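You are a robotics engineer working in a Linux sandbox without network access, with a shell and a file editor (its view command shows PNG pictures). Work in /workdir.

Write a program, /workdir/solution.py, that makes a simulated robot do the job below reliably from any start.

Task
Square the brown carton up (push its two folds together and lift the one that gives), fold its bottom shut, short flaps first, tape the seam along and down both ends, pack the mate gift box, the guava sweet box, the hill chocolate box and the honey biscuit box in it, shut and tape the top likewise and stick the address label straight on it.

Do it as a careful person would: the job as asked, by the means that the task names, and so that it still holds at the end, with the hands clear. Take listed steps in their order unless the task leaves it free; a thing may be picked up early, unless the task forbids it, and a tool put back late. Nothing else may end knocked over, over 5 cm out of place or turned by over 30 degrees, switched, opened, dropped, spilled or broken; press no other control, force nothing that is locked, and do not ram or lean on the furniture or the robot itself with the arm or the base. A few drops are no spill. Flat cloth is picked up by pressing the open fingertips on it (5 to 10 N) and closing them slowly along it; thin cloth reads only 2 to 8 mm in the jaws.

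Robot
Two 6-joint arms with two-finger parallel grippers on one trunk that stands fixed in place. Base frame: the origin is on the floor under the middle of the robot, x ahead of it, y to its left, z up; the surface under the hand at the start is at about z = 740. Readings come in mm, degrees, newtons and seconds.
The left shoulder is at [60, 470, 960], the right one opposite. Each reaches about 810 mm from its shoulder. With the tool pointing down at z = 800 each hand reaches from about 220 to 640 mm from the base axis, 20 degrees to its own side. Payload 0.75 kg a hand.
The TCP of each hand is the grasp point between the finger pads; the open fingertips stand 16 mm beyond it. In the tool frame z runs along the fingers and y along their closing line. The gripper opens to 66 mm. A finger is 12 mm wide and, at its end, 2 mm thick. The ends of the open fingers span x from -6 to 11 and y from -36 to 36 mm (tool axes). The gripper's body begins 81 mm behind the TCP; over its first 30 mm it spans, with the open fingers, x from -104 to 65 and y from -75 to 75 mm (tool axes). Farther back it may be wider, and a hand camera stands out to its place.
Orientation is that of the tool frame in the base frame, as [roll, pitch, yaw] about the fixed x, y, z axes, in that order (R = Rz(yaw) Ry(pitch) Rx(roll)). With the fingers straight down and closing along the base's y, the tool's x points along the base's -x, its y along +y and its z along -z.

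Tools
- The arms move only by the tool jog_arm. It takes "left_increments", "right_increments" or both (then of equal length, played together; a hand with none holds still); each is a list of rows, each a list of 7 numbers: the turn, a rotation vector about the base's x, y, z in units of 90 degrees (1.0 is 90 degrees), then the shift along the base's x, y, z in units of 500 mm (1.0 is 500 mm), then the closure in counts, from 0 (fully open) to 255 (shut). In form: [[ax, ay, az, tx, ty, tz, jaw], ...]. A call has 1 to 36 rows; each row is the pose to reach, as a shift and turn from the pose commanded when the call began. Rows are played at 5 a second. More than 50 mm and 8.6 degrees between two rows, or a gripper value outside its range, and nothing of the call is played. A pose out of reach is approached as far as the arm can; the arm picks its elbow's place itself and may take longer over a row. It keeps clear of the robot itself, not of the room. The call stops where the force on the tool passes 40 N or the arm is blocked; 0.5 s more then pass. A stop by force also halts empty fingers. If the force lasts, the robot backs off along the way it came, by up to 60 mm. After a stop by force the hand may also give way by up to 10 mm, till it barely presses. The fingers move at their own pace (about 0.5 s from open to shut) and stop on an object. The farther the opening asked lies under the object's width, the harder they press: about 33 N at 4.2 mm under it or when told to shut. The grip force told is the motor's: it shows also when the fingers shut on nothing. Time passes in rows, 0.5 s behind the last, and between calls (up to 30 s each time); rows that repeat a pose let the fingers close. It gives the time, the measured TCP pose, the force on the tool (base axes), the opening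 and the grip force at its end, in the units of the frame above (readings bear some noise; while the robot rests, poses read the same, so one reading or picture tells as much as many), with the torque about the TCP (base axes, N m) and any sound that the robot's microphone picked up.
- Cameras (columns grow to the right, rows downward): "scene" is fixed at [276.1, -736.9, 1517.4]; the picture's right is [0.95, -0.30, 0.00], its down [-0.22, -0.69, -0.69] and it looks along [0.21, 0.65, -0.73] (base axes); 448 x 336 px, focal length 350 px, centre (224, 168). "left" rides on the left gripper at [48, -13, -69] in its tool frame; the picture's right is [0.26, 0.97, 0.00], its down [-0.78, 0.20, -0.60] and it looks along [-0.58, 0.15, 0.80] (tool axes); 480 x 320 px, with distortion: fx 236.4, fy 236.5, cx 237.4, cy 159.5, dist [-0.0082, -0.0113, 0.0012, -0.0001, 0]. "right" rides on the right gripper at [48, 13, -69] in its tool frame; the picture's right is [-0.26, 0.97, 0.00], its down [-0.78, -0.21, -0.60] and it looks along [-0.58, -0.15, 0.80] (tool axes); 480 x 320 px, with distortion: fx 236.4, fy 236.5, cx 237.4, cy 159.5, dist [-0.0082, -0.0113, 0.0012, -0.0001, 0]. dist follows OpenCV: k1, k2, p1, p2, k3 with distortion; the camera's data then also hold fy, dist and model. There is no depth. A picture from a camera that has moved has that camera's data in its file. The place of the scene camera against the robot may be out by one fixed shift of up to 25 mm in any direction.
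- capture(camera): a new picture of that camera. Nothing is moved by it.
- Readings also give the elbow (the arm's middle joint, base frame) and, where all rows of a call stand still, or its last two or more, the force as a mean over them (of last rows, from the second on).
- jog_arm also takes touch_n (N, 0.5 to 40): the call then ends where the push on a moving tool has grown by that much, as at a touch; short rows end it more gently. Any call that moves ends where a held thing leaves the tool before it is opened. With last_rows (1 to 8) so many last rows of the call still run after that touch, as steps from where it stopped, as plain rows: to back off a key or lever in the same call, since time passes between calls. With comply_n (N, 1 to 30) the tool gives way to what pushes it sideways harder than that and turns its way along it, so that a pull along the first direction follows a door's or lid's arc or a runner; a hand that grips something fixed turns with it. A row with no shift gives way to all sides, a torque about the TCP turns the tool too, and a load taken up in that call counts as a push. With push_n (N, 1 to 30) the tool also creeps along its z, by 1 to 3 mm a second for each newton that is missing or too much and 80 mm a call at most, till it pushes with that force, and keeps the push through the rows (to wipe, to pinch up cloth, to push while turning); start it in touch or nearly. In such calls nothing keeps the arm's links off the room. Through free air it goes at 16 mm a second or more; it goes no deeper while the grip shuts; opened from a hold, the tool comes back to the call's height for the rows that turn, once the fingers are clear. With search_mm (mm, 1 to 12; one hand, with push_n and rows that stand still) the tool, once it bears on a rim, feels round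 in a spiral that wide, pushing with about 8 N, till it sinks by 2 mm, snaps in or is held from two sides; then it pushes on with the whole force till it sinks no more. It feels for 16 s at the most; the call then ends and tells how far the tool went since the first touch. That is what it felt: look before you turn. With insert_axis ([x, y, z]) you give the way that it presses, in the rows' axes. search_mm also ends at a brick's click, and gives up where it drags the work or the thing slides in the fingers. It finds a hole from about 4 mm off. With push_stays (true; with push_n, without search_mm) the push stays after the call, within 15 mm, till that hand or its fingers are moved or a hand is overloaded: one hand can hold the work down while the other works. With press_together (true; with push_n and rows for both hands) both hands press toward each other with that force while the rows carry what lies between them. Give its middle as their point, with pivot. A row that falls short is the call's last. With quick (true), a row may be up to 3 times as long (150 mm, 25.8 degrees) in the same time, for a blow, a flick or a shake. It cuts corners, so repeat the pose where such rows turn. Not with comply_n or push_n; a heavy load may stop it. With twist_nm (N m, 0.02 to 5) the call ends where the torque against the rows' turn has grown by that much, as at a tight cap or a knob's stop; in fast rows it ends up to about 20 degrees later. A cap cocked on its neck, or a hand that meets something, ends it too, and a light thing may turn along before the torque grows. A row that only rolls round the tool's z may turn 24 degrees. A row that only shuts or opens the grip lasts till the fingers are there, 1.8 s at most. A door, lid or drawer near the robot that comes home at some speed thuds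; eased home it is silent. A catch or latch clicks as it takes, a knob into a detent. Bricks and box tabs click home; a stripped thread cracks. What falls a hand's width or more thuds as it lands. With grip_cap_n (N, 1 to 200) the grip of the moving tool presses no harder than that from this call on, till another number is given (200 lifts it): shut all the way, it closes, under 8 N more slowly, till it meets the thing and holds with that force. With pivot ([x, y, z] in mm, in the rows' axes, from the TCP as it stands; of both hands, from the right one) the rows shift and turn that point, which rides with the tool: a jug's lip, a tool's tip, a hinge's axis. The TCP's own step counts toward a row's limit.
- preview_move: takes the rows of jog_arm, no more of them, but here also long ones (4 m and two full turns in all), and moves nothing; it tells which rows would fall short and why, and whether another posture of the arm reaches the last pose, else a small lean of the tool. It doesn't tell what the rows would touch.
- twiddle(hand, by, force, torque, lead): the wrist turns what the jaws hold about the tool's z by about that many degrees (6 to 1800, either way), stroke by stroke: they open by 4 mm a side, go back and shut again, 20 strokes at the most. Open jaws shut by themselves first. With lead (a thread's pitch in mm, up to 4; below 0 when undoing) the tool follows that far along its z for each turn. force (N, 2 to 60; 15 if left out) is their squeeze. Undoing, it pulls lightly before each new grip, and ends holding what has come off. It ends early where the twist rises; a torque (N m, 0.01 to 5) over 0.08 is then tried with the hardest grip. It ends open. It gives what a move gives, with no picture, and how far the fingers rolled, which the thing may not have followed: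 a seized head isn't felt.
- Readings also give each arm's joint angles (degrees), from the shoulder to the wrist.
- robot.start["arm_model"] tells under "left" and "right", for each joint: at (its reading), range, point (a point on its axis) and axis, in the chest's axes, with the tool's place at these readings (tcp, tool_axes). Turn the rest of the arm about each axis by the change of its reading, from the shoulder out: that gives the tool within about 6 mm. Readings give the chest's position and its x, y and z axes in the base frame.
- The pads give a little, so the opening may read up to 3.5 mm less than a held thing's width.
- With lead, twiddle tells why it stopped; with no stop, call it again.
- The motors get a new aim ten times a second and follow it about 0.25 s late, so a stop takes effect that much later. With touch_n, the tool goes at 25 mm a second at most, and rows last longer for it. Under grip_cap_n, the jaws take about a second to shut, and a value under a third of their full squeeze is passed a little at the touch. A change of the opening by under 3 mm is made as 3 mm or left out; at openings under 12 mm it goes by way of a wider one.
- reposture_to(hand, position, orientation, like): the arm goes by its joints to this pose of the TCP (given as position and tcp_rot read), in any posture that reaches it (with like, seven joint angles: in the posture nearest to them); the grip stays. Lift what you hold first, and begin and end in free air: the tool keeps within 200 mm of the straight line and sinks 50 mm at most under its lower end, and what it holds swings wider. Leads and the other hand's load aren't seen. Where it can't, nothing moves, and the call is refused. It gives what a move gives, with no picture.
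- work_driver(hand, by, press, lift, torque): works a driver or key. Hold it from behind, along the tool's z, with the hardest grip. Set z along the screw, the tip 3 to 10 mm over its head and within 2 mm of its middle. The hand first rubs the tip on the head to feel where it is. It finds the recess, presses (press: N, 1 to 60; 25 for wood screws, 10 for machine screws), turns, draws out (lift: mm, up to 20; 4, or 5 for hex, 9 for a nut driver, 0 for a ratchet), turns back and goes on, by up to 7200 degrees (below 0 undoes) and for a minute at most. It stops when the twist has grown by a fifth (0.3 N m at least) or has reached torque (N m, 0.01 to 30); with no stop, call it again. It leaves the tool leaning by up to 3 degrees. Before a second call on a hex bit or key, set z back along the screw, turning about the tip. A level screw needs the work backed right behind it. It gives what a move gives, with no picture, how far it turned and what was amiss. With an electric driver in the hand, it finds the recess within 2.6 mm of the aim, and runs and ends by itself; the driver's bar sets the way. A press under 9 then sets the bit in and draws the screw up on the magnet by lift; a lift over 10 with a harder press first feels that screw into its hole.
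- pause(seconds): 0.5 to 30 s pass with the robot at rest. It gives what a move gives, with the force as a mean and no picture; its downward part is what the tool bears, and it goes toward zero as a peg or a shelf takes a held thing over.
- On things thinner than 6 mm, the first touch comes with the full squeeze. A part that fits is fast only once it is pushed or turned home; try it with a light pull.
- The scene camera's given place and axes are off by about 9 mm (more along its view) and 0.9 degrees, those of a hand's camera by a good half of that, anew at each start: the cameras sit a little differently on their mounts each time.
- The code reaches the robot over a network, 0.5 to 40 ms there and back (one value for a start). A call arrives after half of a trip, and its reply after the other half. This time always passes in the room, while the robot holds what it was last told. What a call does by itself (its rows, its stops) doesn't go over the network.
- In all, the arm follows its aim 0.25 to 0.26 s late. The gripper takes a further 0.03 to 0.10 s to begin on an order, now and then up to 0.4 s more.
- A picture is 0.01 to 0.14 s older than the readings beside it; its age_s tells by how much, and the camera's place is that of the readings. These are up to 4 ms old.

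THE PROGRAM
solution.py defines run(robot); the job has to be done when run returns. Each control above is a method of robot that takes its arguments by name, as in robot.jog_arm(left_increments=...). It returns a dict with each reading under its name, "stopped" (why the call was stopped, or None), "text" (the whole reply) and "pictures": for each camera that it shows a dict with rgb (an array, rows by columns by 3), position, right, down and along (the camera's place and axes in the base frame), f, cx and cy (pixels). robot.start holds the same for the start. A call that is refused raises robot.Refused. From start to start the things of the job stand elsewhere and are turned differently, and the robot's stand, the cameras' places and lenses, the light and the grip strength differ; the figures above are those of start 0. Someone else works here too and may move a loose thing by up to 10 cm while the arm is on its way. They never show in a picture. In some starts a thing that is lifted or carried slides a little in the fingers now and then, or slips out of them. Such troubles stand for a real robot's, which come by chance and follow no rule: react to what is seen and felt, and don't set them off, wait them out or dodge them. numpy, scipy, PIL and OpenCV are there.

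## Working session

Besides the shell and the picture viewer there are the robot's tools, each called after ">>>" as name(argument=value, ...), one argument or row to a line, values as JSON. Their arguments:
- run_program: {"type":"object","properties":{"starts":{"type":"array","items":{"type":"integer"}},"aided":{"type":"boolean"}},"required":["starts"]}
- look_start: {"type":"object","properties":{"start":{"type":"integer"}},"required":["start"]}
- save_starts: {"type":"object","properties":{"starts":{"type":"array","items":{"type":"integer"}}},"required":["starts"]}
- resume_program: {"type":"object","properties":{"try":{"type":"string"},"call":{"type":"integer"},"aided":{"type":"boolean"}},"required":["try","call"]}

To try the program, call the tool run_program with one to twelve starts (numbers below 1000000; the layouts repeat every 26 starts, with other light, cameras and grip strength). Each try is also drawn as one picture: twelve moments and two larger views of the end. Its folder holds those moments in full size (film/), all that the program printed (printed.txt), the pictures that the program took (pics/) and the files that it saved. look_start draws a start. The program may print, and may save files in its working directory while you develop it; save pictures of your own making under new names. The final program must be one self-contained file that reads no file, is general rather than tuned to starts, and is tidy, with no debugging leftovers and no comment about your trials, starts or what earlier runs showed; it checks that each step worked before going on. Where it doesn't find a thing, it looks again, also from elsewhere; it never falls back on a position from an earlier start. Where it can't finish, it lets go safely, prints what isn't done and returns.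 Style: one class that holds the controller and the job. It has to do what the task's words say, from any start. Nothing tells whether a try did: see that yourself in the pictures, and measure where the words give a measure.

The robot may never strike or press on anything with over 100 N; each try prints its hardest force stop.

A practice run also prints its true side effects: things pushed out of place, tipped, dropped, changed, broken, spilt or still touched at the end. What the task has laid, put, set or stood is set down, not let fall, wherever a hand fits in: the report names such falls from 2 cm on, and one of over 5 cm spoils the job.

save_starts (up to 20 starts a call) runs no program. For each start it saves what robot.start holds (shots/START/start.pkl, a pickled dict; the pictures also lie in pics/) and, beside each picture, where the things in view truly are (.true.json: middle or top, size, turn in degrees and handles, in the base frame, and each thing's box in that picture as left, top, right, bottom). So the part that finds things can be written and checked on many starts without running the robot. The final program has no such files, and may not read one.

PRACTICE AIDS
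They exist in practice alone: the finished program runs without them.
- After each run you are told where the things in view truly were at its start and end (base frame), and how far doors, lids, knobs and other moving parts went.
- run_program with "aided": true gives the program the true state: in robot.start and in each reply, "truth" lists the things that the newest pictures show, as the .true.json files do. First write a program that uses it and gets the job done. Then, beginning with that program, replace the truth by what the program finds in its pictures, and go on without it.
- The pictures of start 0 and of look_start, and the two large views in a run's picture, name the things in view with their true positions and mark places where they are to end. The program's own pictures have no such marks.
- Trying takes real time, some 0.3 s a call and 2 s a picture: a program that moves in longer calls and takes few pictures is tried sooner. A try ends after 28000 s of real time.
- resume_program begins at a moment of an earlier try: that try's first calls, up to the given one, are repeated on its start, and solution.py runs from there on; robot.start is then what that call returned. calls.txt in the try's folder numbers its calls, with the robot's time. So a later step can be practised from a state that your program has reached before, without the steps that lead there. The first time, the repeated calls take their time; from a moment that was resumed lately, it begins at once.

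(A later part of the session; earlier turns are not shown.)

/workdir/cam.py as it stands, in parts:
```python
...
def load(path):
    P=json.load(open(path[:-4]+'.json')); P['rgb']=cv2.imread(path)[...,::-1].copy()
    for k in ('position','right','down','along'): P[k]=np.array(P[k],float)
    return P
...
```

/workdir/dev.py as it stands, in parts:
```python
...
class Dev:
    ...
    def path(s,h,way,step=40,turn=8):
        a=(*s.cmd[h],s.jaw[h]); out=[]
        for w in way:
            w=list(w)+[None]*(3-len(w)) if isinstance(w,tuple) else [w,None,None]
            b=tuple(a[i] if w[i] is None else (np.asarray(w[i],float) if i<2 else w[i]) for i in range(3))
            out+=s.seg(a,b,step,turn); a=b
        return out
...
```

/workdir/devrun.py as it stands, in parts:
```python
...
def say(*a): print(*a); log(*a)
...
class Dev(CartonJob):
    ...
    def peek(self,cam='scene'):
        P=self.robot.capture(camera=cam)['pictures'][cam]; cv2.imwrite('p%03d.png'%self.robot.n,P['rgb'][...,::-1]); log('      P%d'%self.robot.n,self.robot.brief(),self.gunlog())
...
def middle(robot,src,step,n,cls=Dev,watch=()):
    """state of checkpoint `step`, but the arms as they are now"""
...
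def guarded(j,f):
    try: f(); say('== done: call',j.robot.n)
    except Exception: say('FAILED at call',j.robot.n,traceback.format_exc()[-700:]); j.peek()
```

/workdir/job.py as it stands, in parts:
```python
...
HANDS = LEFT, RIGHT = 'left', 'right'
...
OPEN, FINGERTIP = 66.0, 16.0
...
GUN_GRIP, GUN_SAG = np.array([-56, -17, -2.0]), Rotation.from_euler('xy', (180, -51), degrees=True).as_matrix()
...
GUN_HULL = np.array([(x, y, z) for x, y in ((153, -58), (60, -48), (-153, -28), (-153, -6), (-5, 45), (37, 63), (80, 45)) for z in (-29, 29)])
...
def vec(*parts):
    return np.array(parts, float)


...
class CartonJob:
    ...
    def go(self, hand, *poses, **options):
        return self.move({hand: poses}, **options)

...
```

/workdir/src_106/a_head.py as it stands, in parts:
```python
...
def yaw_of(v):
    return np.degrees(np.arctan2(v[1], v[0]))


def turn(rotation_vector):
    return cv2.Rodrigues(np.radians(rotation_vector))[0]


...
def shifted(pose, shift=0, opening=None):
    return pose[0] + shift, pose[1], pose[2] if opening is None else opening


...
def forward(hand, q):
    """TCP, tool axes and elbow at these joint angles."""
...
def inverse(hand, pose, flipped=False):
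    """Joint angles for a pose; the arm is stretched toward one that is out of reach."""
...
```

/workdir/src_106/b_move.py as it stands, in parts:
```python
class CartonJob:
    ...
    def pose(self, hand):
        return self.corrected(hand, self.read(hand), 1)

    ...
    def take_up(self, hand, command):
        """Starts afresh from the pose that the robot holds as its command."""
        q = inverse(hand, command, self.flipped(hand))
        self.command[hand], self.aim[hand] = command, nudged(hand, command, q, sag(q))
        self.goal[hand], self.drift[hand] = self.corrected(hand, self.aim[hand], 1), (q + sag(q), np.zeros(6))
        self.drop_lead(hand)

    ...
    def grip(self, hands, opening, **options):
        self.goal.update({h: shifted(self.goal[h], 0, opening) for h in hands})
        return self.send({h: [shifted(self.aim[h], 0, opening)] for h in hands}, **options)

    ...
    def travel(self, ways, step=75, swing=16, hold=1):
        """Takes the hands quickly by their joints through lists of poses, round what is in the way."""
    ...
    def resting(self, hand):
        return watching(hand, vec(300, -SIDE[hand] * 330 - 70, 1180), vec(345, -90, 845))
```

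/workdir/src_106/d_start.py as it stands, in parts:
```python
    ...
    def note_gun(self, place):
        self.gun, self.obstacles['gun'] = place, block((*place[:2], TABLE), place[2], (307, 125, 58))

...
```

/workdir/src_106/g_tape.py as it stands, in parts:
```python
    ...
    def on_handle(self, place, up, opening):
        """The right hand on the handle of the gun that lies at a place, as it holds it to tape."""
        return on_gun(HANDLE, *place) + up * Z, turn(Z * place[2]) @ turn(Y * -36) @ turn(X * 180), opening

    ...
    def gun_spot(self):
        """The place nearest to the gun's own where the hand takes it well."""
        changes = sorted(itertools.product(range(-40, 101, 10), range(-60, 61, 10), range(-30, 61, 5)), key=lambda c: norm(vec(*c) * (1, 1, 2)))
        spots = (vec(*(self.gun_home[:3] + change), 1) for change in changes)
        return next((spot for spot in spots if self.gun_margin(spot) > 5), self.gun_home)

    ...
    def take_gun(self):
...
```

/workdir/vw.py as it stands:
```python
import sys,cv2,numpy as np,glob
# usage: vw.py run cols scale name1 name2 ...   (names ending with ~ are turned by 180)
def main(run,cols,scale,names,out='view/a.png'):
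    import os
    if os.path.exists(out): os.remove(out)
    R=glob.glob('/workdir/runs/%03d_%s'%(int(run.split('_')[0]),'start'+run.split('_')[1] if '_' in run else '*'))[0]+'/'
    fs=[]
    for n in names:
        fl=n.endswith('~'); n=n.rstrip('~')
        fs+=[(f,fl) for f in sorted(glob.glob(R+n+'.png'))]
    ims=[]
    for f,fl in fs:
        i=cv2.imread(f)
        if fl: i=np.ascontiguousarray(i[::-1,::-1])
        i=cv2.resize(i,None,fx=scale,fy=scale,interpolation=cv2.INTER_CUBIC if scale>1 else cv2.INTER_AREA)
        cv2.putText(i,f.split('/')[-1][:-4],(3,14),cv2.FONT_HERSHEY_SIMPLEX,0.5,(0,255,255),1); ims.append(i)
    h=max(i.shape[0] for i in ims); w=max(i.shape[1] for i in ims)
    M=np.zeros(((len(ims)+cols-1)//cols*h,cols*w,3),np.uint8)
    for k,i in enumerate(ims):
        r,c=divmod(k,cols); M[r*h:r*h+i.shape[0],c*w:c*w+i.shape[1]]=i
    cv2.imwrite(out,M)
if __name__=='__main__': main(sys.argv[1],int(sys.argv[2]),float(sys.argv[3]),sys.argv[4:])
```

```bash
cd /workdir; python3 vw.py 107_53 2 1.3 'p18*'; grep -h "^#\|  P" runs/107_start53/log.txt | cut -c1-250
```

```text
      P185 front [397.0, -10.0, 876.0] 159.0 90 back wall [334.0, -172.0, 876.0]   bbf 88 bw 90 fbf 88 ftf -0 lbf 90 rbf 90 rtf -0 rw 90 roller [192.  -84.9  57.2] tilt 63 skew [2.1 1. ] read [178.1 -86.6  63.4] 58
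#187 t290 travel:532 rows 42 | r tips [ 344.1 -651.6  887.5] lag [ 3.4 -1.6 -1.9] F [-3.3  4.7 -3.5] w 21.7 q [-48  -6 138  45  36  94] | l tips [ 324.8  192.1 1119.4] lag [ 1.7 -3.7 -1.6] F [-4.3  1.8 -3.1] w 66.0 q [ 32  -3  84  27  89 -27] 
      P188 front [397.0, -10.0, 876.0] 159.0 90 bbf 88 fbf 88 ftf -0 lbf 90 lw 90 rbf 90 rtf -0 rw 90 roller [-353.6 -483.7 -119.3] tilt 27 skew [-22.4  52.1] read [-359.4 -491.5  -87.2] 19
```

View /workdir/view/a.png

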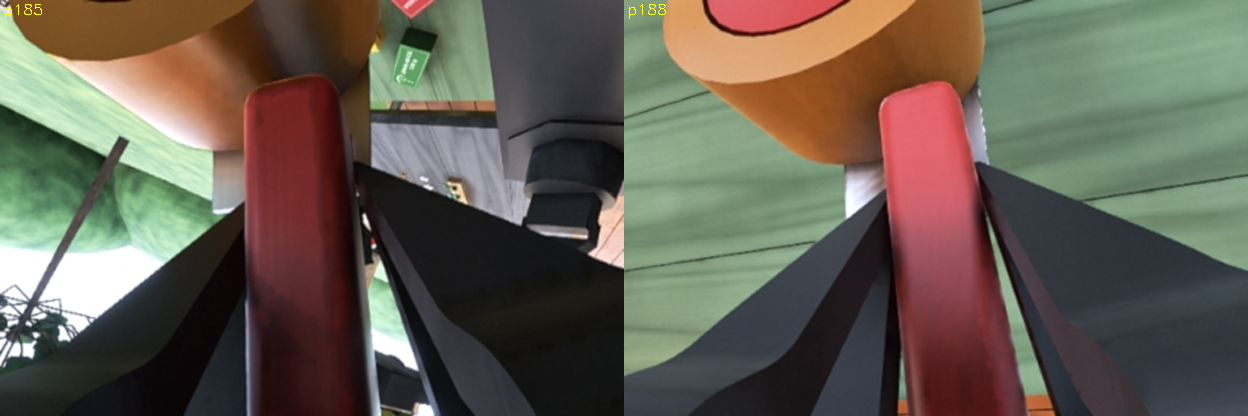

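```bash
cd /workdir; cat >> devrun.py <<'E'
def injaw(j):
    """handle point and butt of the gun in tool axes, and the gun's angle there"""
    g=j.robot.fresh.get('red tape gun')
    if not g: j.peek('right'); g=j.robot.fresh.get('red tape gun')
    if not g: return 'unseen'
    p,R,w=j.pose(RIGHT); c=(vec(*g['centre'])-p)@R; h=(vec(*g['handles'][0])-p)@R; d=c-h
    return 'handle %s centre %s ang %.0f w %.1f ff %.0f g(tool) %s'%(h,c,yaw_of((d[2],-d[0])),w,j.now['right_finger_force'],-10*R[2])
E
cat > solution.py <<'E'
import sys; sys.path.insert(0,"/workdir")
from devrun import *
def run(robot):
    j=middle(robot,106,6,184)
    j.gun_home=j.gun.copy(); j.load[RIGHT]=(GUN_HULL-GUN_GRIP)@GUN_SAG; j.obstacles.pop('gun',None)
    for h in HANDS: j.command[h]=shifted(j.command[h],0,0 if h==RIGHT else OPEN); j.take_up(h,j.command[h])
    def f():
        spot=j.gun_spot(); say(injaw(j))
        close_by = vec(290, -450, 1060), turn(Z * -50) @ turn(Y * 70) @ turn(X * 90) @ GUN_SAG, 0
        j.travel({RIGHT:[close_by],LEFT:[j.resting(LEFT)]},step=36,swing=9); say(injaw(j))
        a=inverse(RIGHT,close_by); b=inverse(RIGHT,j.on_handle(spot,130,0))
        for k in np.linspace(0,1,7)[1:]:
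            j.travel({RIGHT:[(*forward(RIGHT,a+(b-a)*k)[:2],0)]},step=36,swing=9); say(injaw(j))
        j.go(RIGHT,j.goal[RIGHT],hold=10); say(injaw(j))
        j.go(RIGHT, j.on_handle(spot, 75, 0)); say(injaw(j))
        j.go(RIGHT, j.on_handle(spot, 0, 0), step=12, hold=1); say(injaw(j))
        j.load[RIGHT] = np.zeros((0, 3)); j.grip([RIGHT], 56); j.go(RIGHT, j.on_handle(spot, 110, 56), step=28); j.note_gun(spot)
        j.take_gun(); say('retaken',injaw(j))
        j.travel({RIGHT:[close_by]},step=36,swing=9); say(injaw(j))
        j.travel({RIGHT:[j.on_handle(spot,130,0)]},step=36,swing=9); say(injaw(j))
    guarded(j,f)
E
```

```text
(no output)
```

>>> resume_program(
  try="106_start53",
  call=184,
  aided=true,
)

```text
start 53: the program ran to its end; ended at 326 s after 22 calls; force stops 0; side effects: parcel gun is still touched; picture: runs/108_start53/film.png
truly, at the start (base frame, mm): brown carton middle [329.0, -183.0, 742.0], turned -99.0 degrees; mate gift box middle [477.0, 21.0, 760.0], turned -14.0 degrees; brown carton inside top [284.0, -176.0, 828.0], turned -99.0 degrees; guava sweet box middle [274.0, 159.0, 757.0], turned 28.0 degrees; hill chocolate box middle [513.0, 188.0, 753.0], turned 13.0 degrees; honey biscuit box middle [391.0, 173.0, 760.0], turned -62.0 degrees; address label middle [603.0, 21.0, 815.0], turned -103.0 degrees; brown carton left wall middle [334.0, -148.0, 749.0], turned to 2.0 degrees (shut 90.0, open 0.0); brown carton left top flap middle [423.0, -162.0, 749.0], turned to 0.0 degrees (shut 90.0, open 0.0); brown carton front top flap middle [421.0, -197.0, 742.0], turned to 0.0 degrees (shut 90.0, open 0.0); brown carton left bottom flap middle [245.0, -134.0, 749.0], turned to 0.0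 degrees (shut 90.0, open 0.0); brown carton front bottom flap middle [236.0, -169.0, 742.0], turned to 0.0 degrees (shut 90.0, open 0.0); brown carton back wall middle [303.0, -351.0, 752.0], turned to 178.0 degrees (shut 90.0, open 0.0); brown carton back top flap middle [396.0, -365.0, 752.0], turned to 0.0 degrees (shut 90.0, open 0.0); brown carton back bottom flap middle [210.0, -336.0, 752.0], turned to 0.0 degrees (shut 90.0, open 0.0); brown carton right wall middle [297.0, -386.0, 745.0], turned to 2.0 degrees (shut 90.0, open 0.0)
truly, at the end (base frame, mm): brown carton middle [397.0, -10.0, 876.0], turned 159.0 degrees; mate gift box middle [333.0, 303.0, 760.0], turned -120.0 degrees; brown carton inside top [365.0, -91.0, 921.0], turned 159.0 degrees; guava sweet box middle [274.0, 159.0, 757.0], turned 28.0 degrees; hill chocolate box middle [508.0, 170.0, 753.0], turned 90.0 degrees; honey biscuit box middle [404.0, 213.0, 760.0], turned -89.0 degrees; address label middle [603.0, 21.0, 815.0], turned -103.0 degrees; red tape gun middle [387.0, -624.0, 880.0], turned 4.0 degrees; brown carton front bottom flap middle [381.0, -50.0, 929.0], turned to 87.6 degrees (shut 90.0, open 0.0); brown carton right bottom flap middle [293.0, -62.0, 924.0], turned to 89.6 degrees (shut 90.0, open 0.0); brown carton right wall middle [252.0, -47.0, 876.0], turned to 90.3 degrees (shut 90.0, open 0.0); brown carton back bottom flap middle [350.0, -132.0, 929.0], turned to 87.7 degrees (shut 90.0, open 0.0); brown carton left bottom flap middle [439.0, -120.0, 924.0], turned to 89.6 degrees (shut 90.0, open 0.0); brown carton front top flap middle [397.0, -10.0, 783.0], turned to -0.0 degrees (shut 90.0, open 0.0); brown carton right top flap middle [252.0, -47.0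, 787.0], turned to -0.0 degrees (shut 90.0, open 0.0); brown carton left wall middle [479.0, -136.0, 876.0], turned to 90.3 degrees (shut 90.0, open 0.0)
truly, parts that move: brown carton left wall turns from 90 (shut) to 0 (open) degrees: 2 at the start, 2 to 90.3 on the way, 90.3 at the end; brown carton left top flap turns from 90 (shut) to 0 (open) degrees: 0 at the start, 0 to 0 on the way, 0 at the end; brown carton front top flap turns from 90 (shut) to 0 (open) degrees: 0 at the start, 0 to 0 on the way, -0 at the end; brown carton left bottom flap turns from 90 (shut) to 0 (open) degrees: 0 at the start, 0 to 89.6 on the way, 89.6 at the end; brown carton front bottom flap turns from 90 (shut) to 0 (open) degrees: 0 at the start, 0 to 87.6 on the way, 87.6 at the end; brown carton back wall turns from 90 (shut) to 0 (open) degrees: 178 at the start, 89.7 to 178 on the way, 89.7 at the end; brown carton back top flap turns from 90 (shut) to 0 (open) degrees: 0 at the start, 0 to 0.9 on the way, 0.9 at the end; brown carton back bottom flap turns from 90 (shut) to 0 (open) degrees: 0 at the start, 0 to 87.7 on the way, 87.7 at the end
handle [-18.5  -2.2 -31.7] centre [ 39.3 -12.2  42.9] ang -38 w 22.6 ff 28 g(tool) [5.1 5.3 6.8]
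handle [-19.4  -3.1 -30.1] centre [ 38.2 -12.7  44.7] ang -38 w 22.3 ff 27 g(tool) [6.  3.3 7.3]
handle [-19.8  -1.6 -30.2] centre [ 38.6 -14.5  44.3] ang -38 w 22.0 ff 28 g(tool) [ 6.7 -0.5  7.4]
handle [-18.8  -0.9 -29.6] centre [ 38.9 -16.3  43.5] ang -38 w 21.7 ff 28 g(tool) [ 4.9 -4.   7.7]
handle [-18.9  -0.7 -29.2] centre [ 39.4 -16.6  44.3] ang -38 w 21.7 ff 28 g(tool) [ 1.6 -5.9  7.9]
handle [-18.5  -1.2 -28.7] centre [ 39.4 -18.5  44.6] ang -38 w 21.7 ff 28 g(tool) [-2.  -5.5  8.1]
handle [-18.8  -2.2 -28.7] centre [ 38.5 -19.4  45.1] ang -38 w 21.7 ff 28 g(tool) [-4.7 -3.1  8.2]
handle [-19.4  -2.9 -28.7] centre [ 37.7 -20.5  45.9] ang -37 w 21.7 ff 28 g(tool) [-5.5  0.2  8.3]
handle [-19.6  -3.1 -28.7] centre [ 38.  -20.9  45.1] ang -38 w 21.7 ff 28 g(tool) [-5.5  0.2  8.3]
handle [-18.5  -4.1 -28.1] centre [ 38.9 -21.2  45.6] ang -38 w 21.7 ff 28 g(tool) [-5.6  0.2  8.3]
handle [-29.8  -2.9 -19.7] centre [ 46.8 -21.9  34.3] ang -55 w 21.7 ff 28 g(tool) [-5.7  0.2  8.2]
retaken handle [-21.2  -0.9 -29.4] centre [ 35.  -20.8  43.9] ang -37 w 21.7 ff 27 g(tool) [-5.8  0.1  8.1]
handle [-20.2   0.8 -31.4] centre [ 36.2 -16.4  43.2] ang -37 w 21.7 ff 28 g(tool) [5.9 3.4 7.3]
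handle [-20.5  -2.1 -29.5] centre [ 35.1 -21.4  44. ] ang -37 w 21.7 ff 28 g(tool) [-5.5  0.2  8.3]
== done: call 206
```

```bash
cd /workdir; cat > solution.py <<'E'
import sys; sys.path.insert(0,"/workdir")
from devrun import *
def run(robot):
    j=middle(robot,106,6,184)
    j.gun_home=j.gun.copy(); j.load[RIGHT]=(GUN_HULL-GUN_GRIP)@GUN_SAG; j.obstacles.pop('gun',None)
    for h in HANDS: j.command[h]=shifted(j.command[h],0,0 if h==RIGHT else OPEN); j.take_up(h,j.command[h])
    def f():
        spot=j.gun_spot(); say(injaw(j)); back=j.goal[RIGHT]
        close_by = vec(290, -450, 1060), turn(Z * -50) @ turn(Y * 70) @ turn(X * 90) @ GUN_SAG, 0
        for k in range(6):
            s=j.travel({RIGHT:[close_by,j.on_handle(spot,130,0)],LEFT:[j.resting(LEFT)]},step=36,swing=9); say('there',s,round(j.now['time_s']),injaw(j))
            if s: break
            s=j.travel({RIGHT:[close_by,back]},step=36,swing=9); say('back',s,injaw(j))
            if s: break
    guarded(j,f)
E
```

```text
(no output)
```

>>> resume_program(
  try="106_start53",
  call=184,
  aided=true,
)

```text
start 53: the program ran to its end; ended at 396 s after 24 calls; force stops 0; side effects: parcel gun is still touched; picture: runs/109_start53/film.png
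truly, at the start (base frame, mm): brown carton middle [329.0, -183.0, 742.0], turned -99.0 degrees; mate gift box middle [477.0, 21.0, 760.0], turned -14.0 degrees; brown carton inside top [284.0, -176.0, 828.0], turned -99.0 degrees; guava sweet box middle [274.0, 159.0, 757.0], turned 28.0 degrees; hill chocolate box middle [513.0, 188.0, 753.0], turned 13.0 degrees; honey biscuit box middle [391.0, 173.0, 760.0], turned -62.0 degrees; address label middle [603.0, 21.0, 815.0], turned -103.0 degrees; brown carton left wall middle [334.0, -148.0, 749.0], turned to 2.0 degrees (shut 90.0, open 0.0); brown carton left top flap middle [423.0, -162.0, 749.0], turned to 0.0 degrees (shut 90.0, open 0.0); brown carton front top flap middle [421.0, -197.0, 742.0], turned to 0.0 degrees (shut 90.0, open 0.0); brown carton left bottom flap middle [245.0, -134.0, 749.0], turned to 0.0 degrees (shut 90.0, open 0.0); brown carton front bottom flap middle [236.0, -169.0, 742.0], turned to 0.0 degrees (shut 90.0, open 0.0); brown carton back wall middle [303.0, -351.0, 752.0], turned to 178.0 degrees (shut 90.0, open 0.0); brown carton back top flap middle [396.0, -365.0, 752.0], turned to 0.0 degrees (shut 90.0, open 0.0); brown carton back bottom flap middle [210.0, -336.0, 752.0], turned to 0.0 degrees (shut 90.0, open 0.0); brown carton right wall middle [297.0, -386.0, 745.0], turned to 2.0 degrees (shut 90.0, open 0.0)
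truly, at the end (base frame, mm): brown carton middle [397.0, -10.0, 876.0], turned 159.0 degrees; mate gift box middle [333.0, 303.0, 760.0], turned -120.0 degrees; brown carton inside top [365.0, -91.0, 921.0], turned 159.0 degrees; guava sweet box middle [274.0, 159.0, 757.0], turned 28.0 degrees; hill chocolate box middle [508.0, 170.0, 753.0], turned 90.0 degrees; honey biscuit box middle [404.0, 213.0, 760.0], turned -89.0 degrees; address label middle [603.0, 21.0, 815.0], turned -103.0 degrees; red tape gun middle [145.0, -93.0, 1132.0], turned -25.0 degrees; brown carton right bottom flap middle [293.0, -62.0, 924.0], turned to 89.6 degrees (shut 90.0, open 0.0); brown carton front bottom flap middle [381.0, -50.0, 929.0], turned to 87.6 degrees (shut 90.0, open 0.0); brown carton right wall middle [252.0, -47.0, 876.0], turned to 90.3 degrees (shut 90.0, open 0.0); brown carton back bottom flap middle [350.0, -132.0, 929.0], turned to 87.7 degrees (shut 90.0, open 0.0); brown carton back wall middle [334.0, -172.0, 876.0], turned to 89.7 degrees (shut 90.0, open 0.0); brown carton left bottom flap middle [439.0, -120.0, 924.0], turned to 89.6 degrees (shut 90.0, open 0.0); brown carton front top flap middle [397.0, -10.0, 783.0], turned to -0.0 degrees (shut 90.0, open 0.0); brown carton right top flap middle [252.0, -47.0, 787.0], turned to -0.0 degrees (shut 90.0, open 0.0)
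truly, parts that move: brown carton left wall turns from 90 (shut) to 0 (open) degrees: 2 at the start, 2 to 90.3 on the way, 90.3 at the end; brown carton left top flap turns from 90 (shut) to 0 (open) degrees: 0 at the start, 0 to 0 on the way, 0 at the end; brown carton front top flap turns from 90 (shut) to 0 (open) degrees: 0 at the start, 0 to 0 on the way, -0 at the end; brown carton left bottom flap turns from 90 (shut) to 0 (open) degrees: 0 at the start, 0 to 89.6 on the way, 89.6 at the end; brown carton front bottom flap turns from 90 (shut) to 0 (open) degrees: 0 at the start, 0 to 87.6 on the way, 87.6 at the end; brown carton back wall turns from 90 (shut) to 0 (open) degrees: 178 at the start, 89.7 to 178 on the way, 89.7 at the end; brown carton back top flap turns from 90 (shut) to 0 (open) degrees: 0 at the start, 0 to 0 on the way, 0 at the end; brown carton back bottom flap turns from 90 (shut) to 0 (open) degrees: 0 at the start, 0 to 87.7 on the way, 87.7 at the end
handle [-18.5  -2.2 -31.7] centre [ 39.3 -12.2  42.9] ang -38 w 22.6 ff 28 g(tool) [5.1 5.3 6.8]
there None 290 handle [-19.3  -3.5 -28.5] centre [ 37.8 -21.1  45.7] ang -38 w 21.7 ff 28 g(tool) [-5.5  0.2  8.3]
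back None handle [-19.2   2.7 -28.9] centre [ 35.6 -15.7  46.1] ang -36 w 21.7 ff 27 g(tool) [4.9 5.  7.1]
there None 309 handle [-19.3  -2.8 -26.9] centre [ 34.5 -21.4  48.9] ang -35 w 21.7 ff 28 g(tool) [-6.  -0.1  8. ]
back None handle [-19.4   3.3 -29.3] centre [ 36.2 -15.6  46.1] ang -36 w 21.7 ff 27 g(tool) [4.8 5.1 7.1]
there None 328 handle [-20.   -2.2 -26.5] centre [ 34.5 -21.9  48.5] ang -36 w 21.7 ff 27 g(tool) [-5.9 -0.   8. ]
back None handle [-18.9   3.4 -28.9] centre [ 36.2 -16.   46.4] ang -36 w 21.7 ff 27 g(tool) [4.9 5.  7.1]
there None 348 handle [-19.2  -3.1 -26.9] centre [ 34.7 -21.5  48.9] ang -35 w 21.7 ff 27 g(tool) [-5.9 -0.1  8. ]
back None handle [-18.7   2.5 -29.5] centre [ 36.4 -15.5  46.3] ang -36 w 21.7 ff 28 g(tool) [4.9 5.  7.2]
there None 367 handle [-17.7  -2.7 -23.1] centre [ 35.6 -21.5  53.4] ang -35 w 21.7 ff 28 g(tool) [-5.9 -0.1  8. ]
back None handle [-16.9   2.9 -24.8] centre [ 37.2 -15.5  50.3] ang -36 w 21.7 ff 28 g(tool) [4.9 5.  7.1]
there None 386 handle [-18.2  -2.5 -22.4] centre [ 35.8 -21.9  53.3] ang -35 w 21.7 ff 28 g(tool) [-5.9 -0.1  8. ]
back None handle [-17.6   2.5 -25.1] centre [ 37.1 -16.3  50.7] ang -36 w 21.7 ff 28 g(tool) [4.8 5.1 7.1]
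== done: call 208
```

```bash
cd /workdir; ls; wc -l src/*.py job.py; cat solution.py | head -40; diff job.py job_106.py && echo same
```

```text
__pycache__
build.sh
calib.py
calib2.py
calib3.py
calres.pkl
calres2.pkl
cam.py
clr.py
colst.py
colst2.py
crop.py
dev.py
devrun.py
dry.py
ed.py
fric.py
fric2.py
fric3.py
gf.py
gm.py
grip_view.py
job.py
job_098.py
job_101.py
job_102.py
job_104.py
job_105.py
job_106.py
kin.py
lg.py
mall.sh
mock.py
mont.py
off.py
ovl.py
ow.sh
pics
runs
sag.py
sag2.py
shots
solution.py
sq.sh
src
src_088
src_094
src_098
src_101
src_101b
src_102
src_104
src_105
src_106
start0
stiff.py
stiff2.py
t1.py
t2.py
t_box.py
t_cal.py
t_gun.py
t_gun2.py
t_leaf.py
t_ped.py
t_sw.py
t_via.py
tf.py
tp.sh
tq.sh
tr.py
tr10.py
tr11.py
tr12.py
tr2.py
tr3.py
tr4.py
tr5.py
tr6.py
tr7.py
tr8.py
tr9.py
view
vis.py
vv.py
vw.py
   313 src/a_head.py
   245 src/b_move.py
   160 src/c_see.py
   311 src/d_start.py
   232 src/e_open.py
   141 src/f_flaps.py
   292 src/g_tape.py
    85 src/h_pack.py
    76 src/i_label.py
    39 src/z_tail.py
  1894 job.py
  3788 total
import sys; sys.path.insert(0,"/workdir")
from devrun import *
def run(robot):
    j=middle(robot,106,6,184)
    j.gun_home=j.gun.copy(); j.load[RIGHT]=(GUN_HULL-GUN_GRIP)@GUN_SAG; j.obstacles.pop('gun',None)
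    for h in HANDS: j.command[h]=shifted(j.command[h],0,0 if h==RIGHT else OPEN); j.take_up(h,j.command[h])
    def f():
        spot=j.gun_spot(); say(injaw(j)); back=j.goal[RIGHT]
        close_by = vec(290, -450, 1060), turn(Z * -50) @ turn(Y * 70) @ turn(X * 90) @ GUN_SAG, 0
        for k in range(6):
            s=j.travel({RIGHT:[close_by,j.on_handle(spot,130,0)],LEFT:[j.resting(LEFT)]},step=36,swing=9); say('there',s,round(j.now['time_s']),injaw(j))
            if s: break
            s=j.travel({RIGHT:[close_by,back]},step=36,swing=9); say('back',s,injaw(j))
            if s: break
    guarded(j,f)
same
```

```bash
cd /workdir; cat src/g_tape.py
```

```text
    # Taping

    def on_handle(self, place, up, opening):
        """The right hand on the handle of the gun that lies at a place, as it holds it to tape."""
        return on_gun(HANDLE, *place) + up * Z, turn(Z * place[2]) @ turn(Y * -36) @ turn(X * 180), opening

    def on_butt(self, place, end, up, opening, ahead=0, lean=0):
        """The right hand from above on the end of the handle, with its camera toward the gun's nose or (-1) away."""
        way = heading(place[2])
        return on_gun(BUTT, *place) + up * Z + ahead * way, leaning(end * way, (-way, lean)), opening

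    def rolling(self, distance, up, tilt, aside=0):
        """The right hand with the gun's roller at a place by the seam, and its handle raised by `tilt`."""
        middle, along, across = self.frame()
        frame = np.column_stack([-along * cos(tilt) - Z * sin(tilt), Z * cos(tilt) - along * sin(tilt), -across])
        roller = middle + distance * along + (aside + self.gun_aside) * across + (up + 2) * Z
        return roller + frame @ (GUN_GRIP - ROLLER), frame @ turn(Y * self.gun_swing) @ GUN_SAG, 0

    def gun_margin(self, place):
        """Above zero if the hand can take the gun at a place as it must, and its wrist stays bent the usual way."""
        poses = [self.on_handle(place, up, 56) for up in (0, 42, 95, 170)]
        q = np.array([inverse(RIGHT, p) for p in poses])
        return min(10 * place[3] - 1, q[:, 3].min(), q[:, 4].min() - 8, 152 - q[:, 5].max(), min(leeway(RIGHT, p) for p in poses) - 8,
                   clearance(hull(56) @ poses[0][1].T + poses[0][0], self.blocks('table', 'gun')) / 2)

    def gun_spot(self):
        """The place nearest to the gun's own where the hand takes it well."""
        changes = sorted(itertools.product(range(-40, 101, 10), range(-60, 61, 10), range(-30, 61, 5)), key=lambda c: norm(vec(*c) * (1, 1, 2)))
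        spots = (vec(*(self.gun_home[:3] + change), 1) for change in changes)
        return next((spot for spot in spots if self.gun_margin(spot) > 5), self.gun_home)

    def see_gun(self, closely):
        """Finds the gun; returns whether it lies as it was thought to."""
        before = self.gun
        if closely:
            self.repose(RIGHT, self.on_handle(before, 140, OPEN), False)
        if not (closely and self.seek_gun([self.look(RIGHT)], np.linalg.norm(self.cells[..., :2] - before[:2], axis=2) < 240)):
            self.search(RIGHT, 'tape gun', lambda views: self.seek_gun(views, self.cells[..., 1] < 0), before)
        return norm(self.gun[:2] - before[:2]) < 25 and abs(wrap(self.gun[2] - before[2])) < 12 and self.gun[3] == before[3]

    def move_gun(self, spot):
        """Slides the gun to a spot; from afar, or from its wrong side, it is lifted till it hangs and laid down there."""
        place, hang = self.gun, self.gun[3] < 0 or norm(self.gun[:2] - spot[:2]) > 130

        def way(end):
            if not hang:
                return [self.on_butt(place + wrap(spot - place) * k, end, 3, 0) for k in np.linspace(0, 1, 6)]
            laying = (290, 150, 0), (275, 150, 35), (238, 150, 35), (195, 30, 35), (168, 0, 30), (80, 0, 12), (5, 0, 0)
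            return [self.on_butt(place, end, 290, 0)] + [self.on_butt(spot, end * place[3], up, 0, *rest) for up, *rest in laying]

        def room(end):
            return end + min(min(leeway(RIGHT, p), clearance(self.body(RIGHT, p), self.blocks('table', 'gun')))
                             for p in [self.on_butt(place, end, 0, OPEN)] + way(end))

        for end in sorted((1, -1), key=room, reverse=True):
            self.travel({RIGHT: [self.on_butt(place, end, 70, OPEN)]})
            if not self.go(RIGHT, self.on_butt(place, end, 0, OPEN), step=15):
                break
            self.go(RIGHT, self.on_butt(place, end, 90, OPEN))
        else:
            return
        self.settle([RIGHT], tries=1)
        self.grip([RIGHT], 0, grip_cap_n=14 if hang else 200)
        poses = way(end)
        if self.holds(RIGHT, 23, 3):
            del self.obstacles['gun']
            self.load[RIGHT] = vec(0, 0, 260) + BOX_POINTS * 90 if hang else np.zeros((1, 3))
            if hang and self.has_gun(self.go(RIGHT, poses.pop(0), step=15, hold=3)):
                self.grip([RIGHT], 0, grip_cap_n=200)
                self.has_gun(self.travel({RIGHT: [poses.pop(0)]}, step=30, swing=8))
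            if self.has_gun():
                self.go(RIGHT, *poses, step=10, swing=4, hold=1)
            self.load[RIGHT] = np.zeros((0, 3))
            self.note_gun(spot)
        self.grip([RIGHT], OPEN, grip_cap_n=200)
        self.go(RIGHT, shifted(self.goal[RIGHT], 80 * Z))

    def lift_gun(self):
        """Lifts the gun, at first with a light grip, so that it sags as far as it ever will."""
        def pose(up, opening):
            return self.on_handle(self.gun, up, opening)

        self.go(RIGHT, pose(42, 56))
        self.settle([RIGHT])
        self.go(RIGHT, pose(0, 56), step=15)
        self.settle([RIGHT], tries=1)
        self.grip([RIGHT], 0, grip_cap_n=20)
        lifted = self.holds(RIGHT, 23, 3) and not self.go(RIGHT, *(pose(up, 0) for up in (10, 22, 36, 52, 70, 95, 120, 145, 170)))
        self.grip([RIGHT], 0, grip_cap_n=200)
        if lifted and self.holds(RIGHT, 23, 3):
            self.load[RIGHT] = (GUN_HULL - GUN_GRIP) @ GUN_SAG
            del self.obstacles['gun']
        elif self.holds(RIGHT, 23, 3):
            self.go(RIGHT, pose(0, 0), pose(0, 56), pose(60, 56), step=15)
        else:
            self.go(RIGHT, shifted(self.goal[RIGHT], 0, 56), pose(170, 56))
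        return self.has_gun()

    def take_gun(self):
        for _ in range(12):
            handy = self.gun_margin(self.gun) > 0
            if not self.see_gun(handy):
                continue
            if self.gun_home is None:
                self.gun_home = self.gun
            if not handy:
                self.move_gun(self.gun_spot())
            elif self.lift_gun():
                return
        raise RuntimeError('the tape gun is not to be gripped')

    def has_gun(self, stop=None):
        if stop == 'slip' or not self.holds(RIGHT, 25, 8):
            self.load[RIGHT] = np.zeros((0, 3))
        return len(self.load[RIGHT]) > 0

    def bring_gun(self, pose, left):
        """Carries the gun to pose(), and the left hand to left(); if it has slipped out, it is picked up again.

        The gun is swung close by the robot, clear of what stands along the far side of the table."""
        close_by = vec(290, -450, 1060), turn(Z * -50) @ turn(Y * 70) @ turn(X * 90) @ GUN_SAG, 0
        for _ in range(4):
            if not self.has_gun():
                self.gun = vec(*(self.pose(RIGHT)[0] + self.pose(RIGHT)[1] @ GUN_SAG.T @ -GUN_GRIP)[:2], 0, 0)
                self.go(RIGHT, shifted(self.goal[RIGHT], 50 * Z, OPEN))
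                self.see_carton(self.overview())
                self.take_gun()
            if self.has_gun(self.travel({RIGHT: [close_by, pose()], LEFT: [left()]}, step=36, swing=9)):
                return
        raise RuntimeError('the tape gun keeps slipping out')

    def put_gun(self):
        spot = self.gun_spot()
        for _ in range(3):
            self.bring_gun(lambda: self.on_handle(spot, 130, 0), lambda: self.resting(LEFT))
            if self.has_gun(self.go(RIGHT, self.on_handle(spot, 75, 0))):
                break
        self.go(RIGHT, self.on_handle(spot, 0, 0), step=12, hold=1)
        self.load[RIGHT] = np.zeros((0, 3))
        self.grip([RIGHT], 56)
        self.go(RIGHT, self.on_handle(spot, 110, 56), step=28)
        self.note_gun(spot)
        if norm((spot - self.gun_home) * (1, 1, 1.6, 0)) > 32:
            self.move_gun(self.gun_home)

    def astride(self, up, aside=0):
        """The left hand with a fingertip on each long flap; it is rolled a little, against the give of its wrist."""
        middle, along, across = self.frame()
        return tips_at(middle + 62 * along + aside * across + (up + 2) * Z, turn(along * -1.7) @ leaning(-along, (along, 38)), OPEN)

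    def beside_seam(self, up):
        """The left hand with both fingertips on the back flap, clear of the tape."""
        middle, along, across = self.frame()
        return tips_at(middle + 20 * along + 70 * across + (up + 2) * Z, leaning(across, (across, 45)), 56)

    def along_seam(self):
        """The left hand where its camera looks along the seam."""
        middle, along, across = self.frame()
        return watching(LEFT, middle + 225 * along + 20 * across + 185 * Z, middle - 45 * along + 10 * Z)

    def sight_gun(self, flaps):
        """Returns how far the gun's aim has to go aside for its roller to be on the seam, and how far aside the carton is seen."""
        view, c, (position, tool, _) = self.look(LEFT), self.carton, self.pose(RIGHT)
        frame = tool @ GUN_SAG.T @ turn(Y * -self.gun_swing)
        roller = position + frame @ (ROLLER - GUN_GRIP)
        place, _, carton_agrees = self.fit([view], lambda v: [('card', carton_shape(c.rim, *v, 0, *flaps))],
                                           c.place, (12, 12, 4), (20, 12, 6, 4))
        miss, _, gun_agrees = self.fit([view], lambda v: [('orange', tape_shape(roller + frame @ v[:3], frame @ turn(Y * v[3])))],
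                                       (0, 0, 0, 0), (6, 6, 20, 3), (28, 16, 8, 4))
        if min(carton_agrees, gun_agrees) < .25:
            return 0, 0
        middle, _, across = self.frame(place)
        aside = (roller + frame @ miss[:3] - middle) @ across
        c.place[2] = (c.place[2] + place[2]) / 2
        middle, _, across = self.frame()
        return (roller - middle) @ across - aside - self.gun_aside, (place - c.place) @ across

    def roll(self, *way, step=10, **options):
        """Takes the gun through places as `rolling` has them; returns the sounds that it made."""
        before = len(self.heard)
        if self.has_gun():
            self.has_gun(self.go(RIGHT, *(self.rolling(*place) for place in way), step=step, swing=4, **options))
        return self.heard[before:]

    def start_tape(self, low):
        """Presses the roller on the far end till the tape is heard to run off. Returns where it is aimed, or None."""
        self.roll((-166, 20, 82), (-162, -10, 90), step=30)
        sighted = self.gun_aside
        for aim, aside in (-88, 0), (-82, 16), (-82, -16), (-72, 0):
            self.gun_aside = sighted + aside
            self.roll((-157, low, 95), step=30)
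            self.roll((aim, low, 100, 10), hold=1)
            if 'rip' in self.roll((aim, low + 27, 100, 10), step=7):
                return aim
            self.roll((-157, low + 27, 92), step=25)
        self.roll((-160, 0, 88), (-168, 45, 74), step=25)
        return None

    def roll_on_top(self, aim):
        """Rolls over the far edge, higher if it catches there, and sets the roller on the middle of the seam.

        The gun tends to swing in the jaws at the edge, and the seam then holds its roller aside till that is lifted."""
        along, on_top = self.frame()[1], (-62, 3, 66)
        self.roll((aim, 0, 100, 8), (aim - 8, 12, 98, 6), (aim - 8, 21, 96, 4), (aim - 8, 8, 90), (-82, 5, 79), on_top, step=8)
        for up in 16, 26, 36:
            if self.lag(RIGHT) @ along > 14:
                self.roll((-74, up, 68), (-62, up, 66), on_top, step=8)
        self.go(LEFT, self.astride(15), shifted(self.astride(35), 45 * along), self.along_seam(), step=45, swing=8.4, hold=1)
        for _ in range(3):
            swing = np.clip(self.gun_swing + self.sight_gun((90, 90, 90, 90))[0] / GUN_REACH, -10, 10)
            if abs(swing - self.gun_swing) < 2 and self.holds(RIGHT, 23, 2.2):
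                self.gun_swing = swing
                break
            self.roll((-84, 35, 66), step=8)
            self.gun_swing = swing
            self.roll((-84, 35, 66), (-84, 35, 66), (-80, 3, 66), step=8)

    def roll_along(self, slack):
        """Rolls along the seam till the roller drops over the near edge.

        Returns where that was, and how much lower than usual the gun had to be aimed."""
        self.go(LEFT, shifted(self.beside_seam(60), 110 * self.frame()[1]), self.beside_seam(35), step=45, swing=8.4)
        self.go(LEFT, self.beside_seam(-14), step=14)
        self.roll((-30, 1 - slack / 3, 60), (40, -2 - slack * 2 / 3, 52), (90, -5 - slack, 40), (112, -5 - slack, 34), step=14)
        levels = [self.lag(RIGHT)[2]]
        for edge in range(122, 175, 7):
            self.roll((edge, -5 - slack, 32), step=7)
            levels.append(self.lag(RIGHT)[2])
            if levels[-1] > max(levels[0] + 5, 5.5) or levels[-2] > levels[0] + 5:
                break
        return edge, np.clip(-2 - levels[0] - slack, 0, 10)

    def end_tape(self, tab, slack, edge, lower):
        """Rolls down the near end, and raises the handle till the blade cuts. Returns whether it was heard to."""
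        low, aim = 26 - tab - lower, 104 - slack
        self.roll((edge, -lower, 26), (edge - 4, 2 - lower, 22), (114, -1 - lower, 22), (aim, -5 - lower, 22), (aim, low, 22), step=7)
        cut = any('snap' in self.roll((aim, up, tilt - 20), (108, up, tilt - 10), (120, up, tilt - 4), (140, up, tilt), step=7)
                  for tilt, up in ((56, low), (66, low), (66, low + 12), (70, low + 18)))
        self.roll((165, -20, 58), (175, 10, 58), (175, 70, 58), (175, 70, 58, -100), step=25)
        return cut

    def lay_tape(self, tab):
        """Rolls tape up the far end, along the seam and down the near end, while the left hand holds the carton.

        Tape only takes where the roller bears hard on the card, so the roller is aimed well into the carton;
        the joints give, and so do the jaws, the weaker the more. Returns whether one whole strip was laid and cut."""
        self.gun_aside = self.gun_swing = 0
        self.bring_gun(lambda: self.rolling(-168, 45, 74), self.along_seam)
        miss, seen = self.sight_gun(self.carton.flaps)
        self.gun_aside, aside = miss + 7, 2 + np.clip(seen / 2, -4, 4)
        self.travel({LEFT: [self.astride(75, aside)]})
        self.go(LEFT, self.astride(40, aside), self.astride(-14, aside), step=15)
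        laid = self.tips(LEFT)[2] < self.carton.rim + 20 and abs(self.lag(LEFT) @ self.frame()[2]) < 12
        if laid := laid and (aim := self.start_tape(15 - tab)):
            self.heard, slack = '', np.clip(.85 * (32 - self.now['right_finger_force']), 0, 10)
            self.roll_on_top(aim)
            ending = self.roll_along(slack)
            whole = 'snap' not in self.heard
            laid = self.end_tape(tab, slack, *ending) and whole
        self.go(LEFT, shifted(self.goal[LEFT], 65 * Z))
        return laid

    def taped(self, view, start, end):
        """The share of a line that is orange in a view: as red as the card beside it, but less blue."""
        points = np.linspace(start, end, 20) + vec(10, -10, -58, 58)[:, None, None] * self.frame()[2]
        shades = np.log(sample(view.rgb, self.project(view, points)) + 8)
        red, _, blue = (shades[:2] - np.median(np.vstack(shades[2:]), 0)).T
        return ((red > -.3) & (red - blue > .14)).any(1).mean()

    def tape_seen(self):
        """Whether the strip is seen to come along the seam and to go down the near end; farther off it glares."""
        middle, along, across = self.frame()
        self.travel({LEFT: [watching(LEFT, middle + 235 * along + 150 * across + 190 * Z, middle + 50 * along)]})
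        view, c = self.look(LEFT), self.carton
        place = self.fit([view], lambda v: [('card', carton_shape(c.rim, *v, 0, 90, 90, 90, 90))], c.place, (10, 10, 3), (14, 10, 6, 4))[0]
        middle, along, _ = self.frame(place)
        end = middle + (HALF_LENGTH + 2) * along
        shares = self.taped(view, middle + 20 * along + 2 * Z, middle + 112 * along + 2 * Z), self.taped(view, end - 12 * Z, end - 34 * Z)
        return min(shares) > .72

    def tape(self, spot, tab):
        self.gun_home = None
        for _ in range(5):
            self.take_gun()
            taped = self.lay_tape(tab) and self.tape_seen()
            self.put_gun()
            self.see_carton(self.overview(), (90, 90, 90, 90), self.carton.flaps)
            if taped:
                return
            self.push_back(spot)
        raise RuntimeError('the tape does not lie all along the seam')
```

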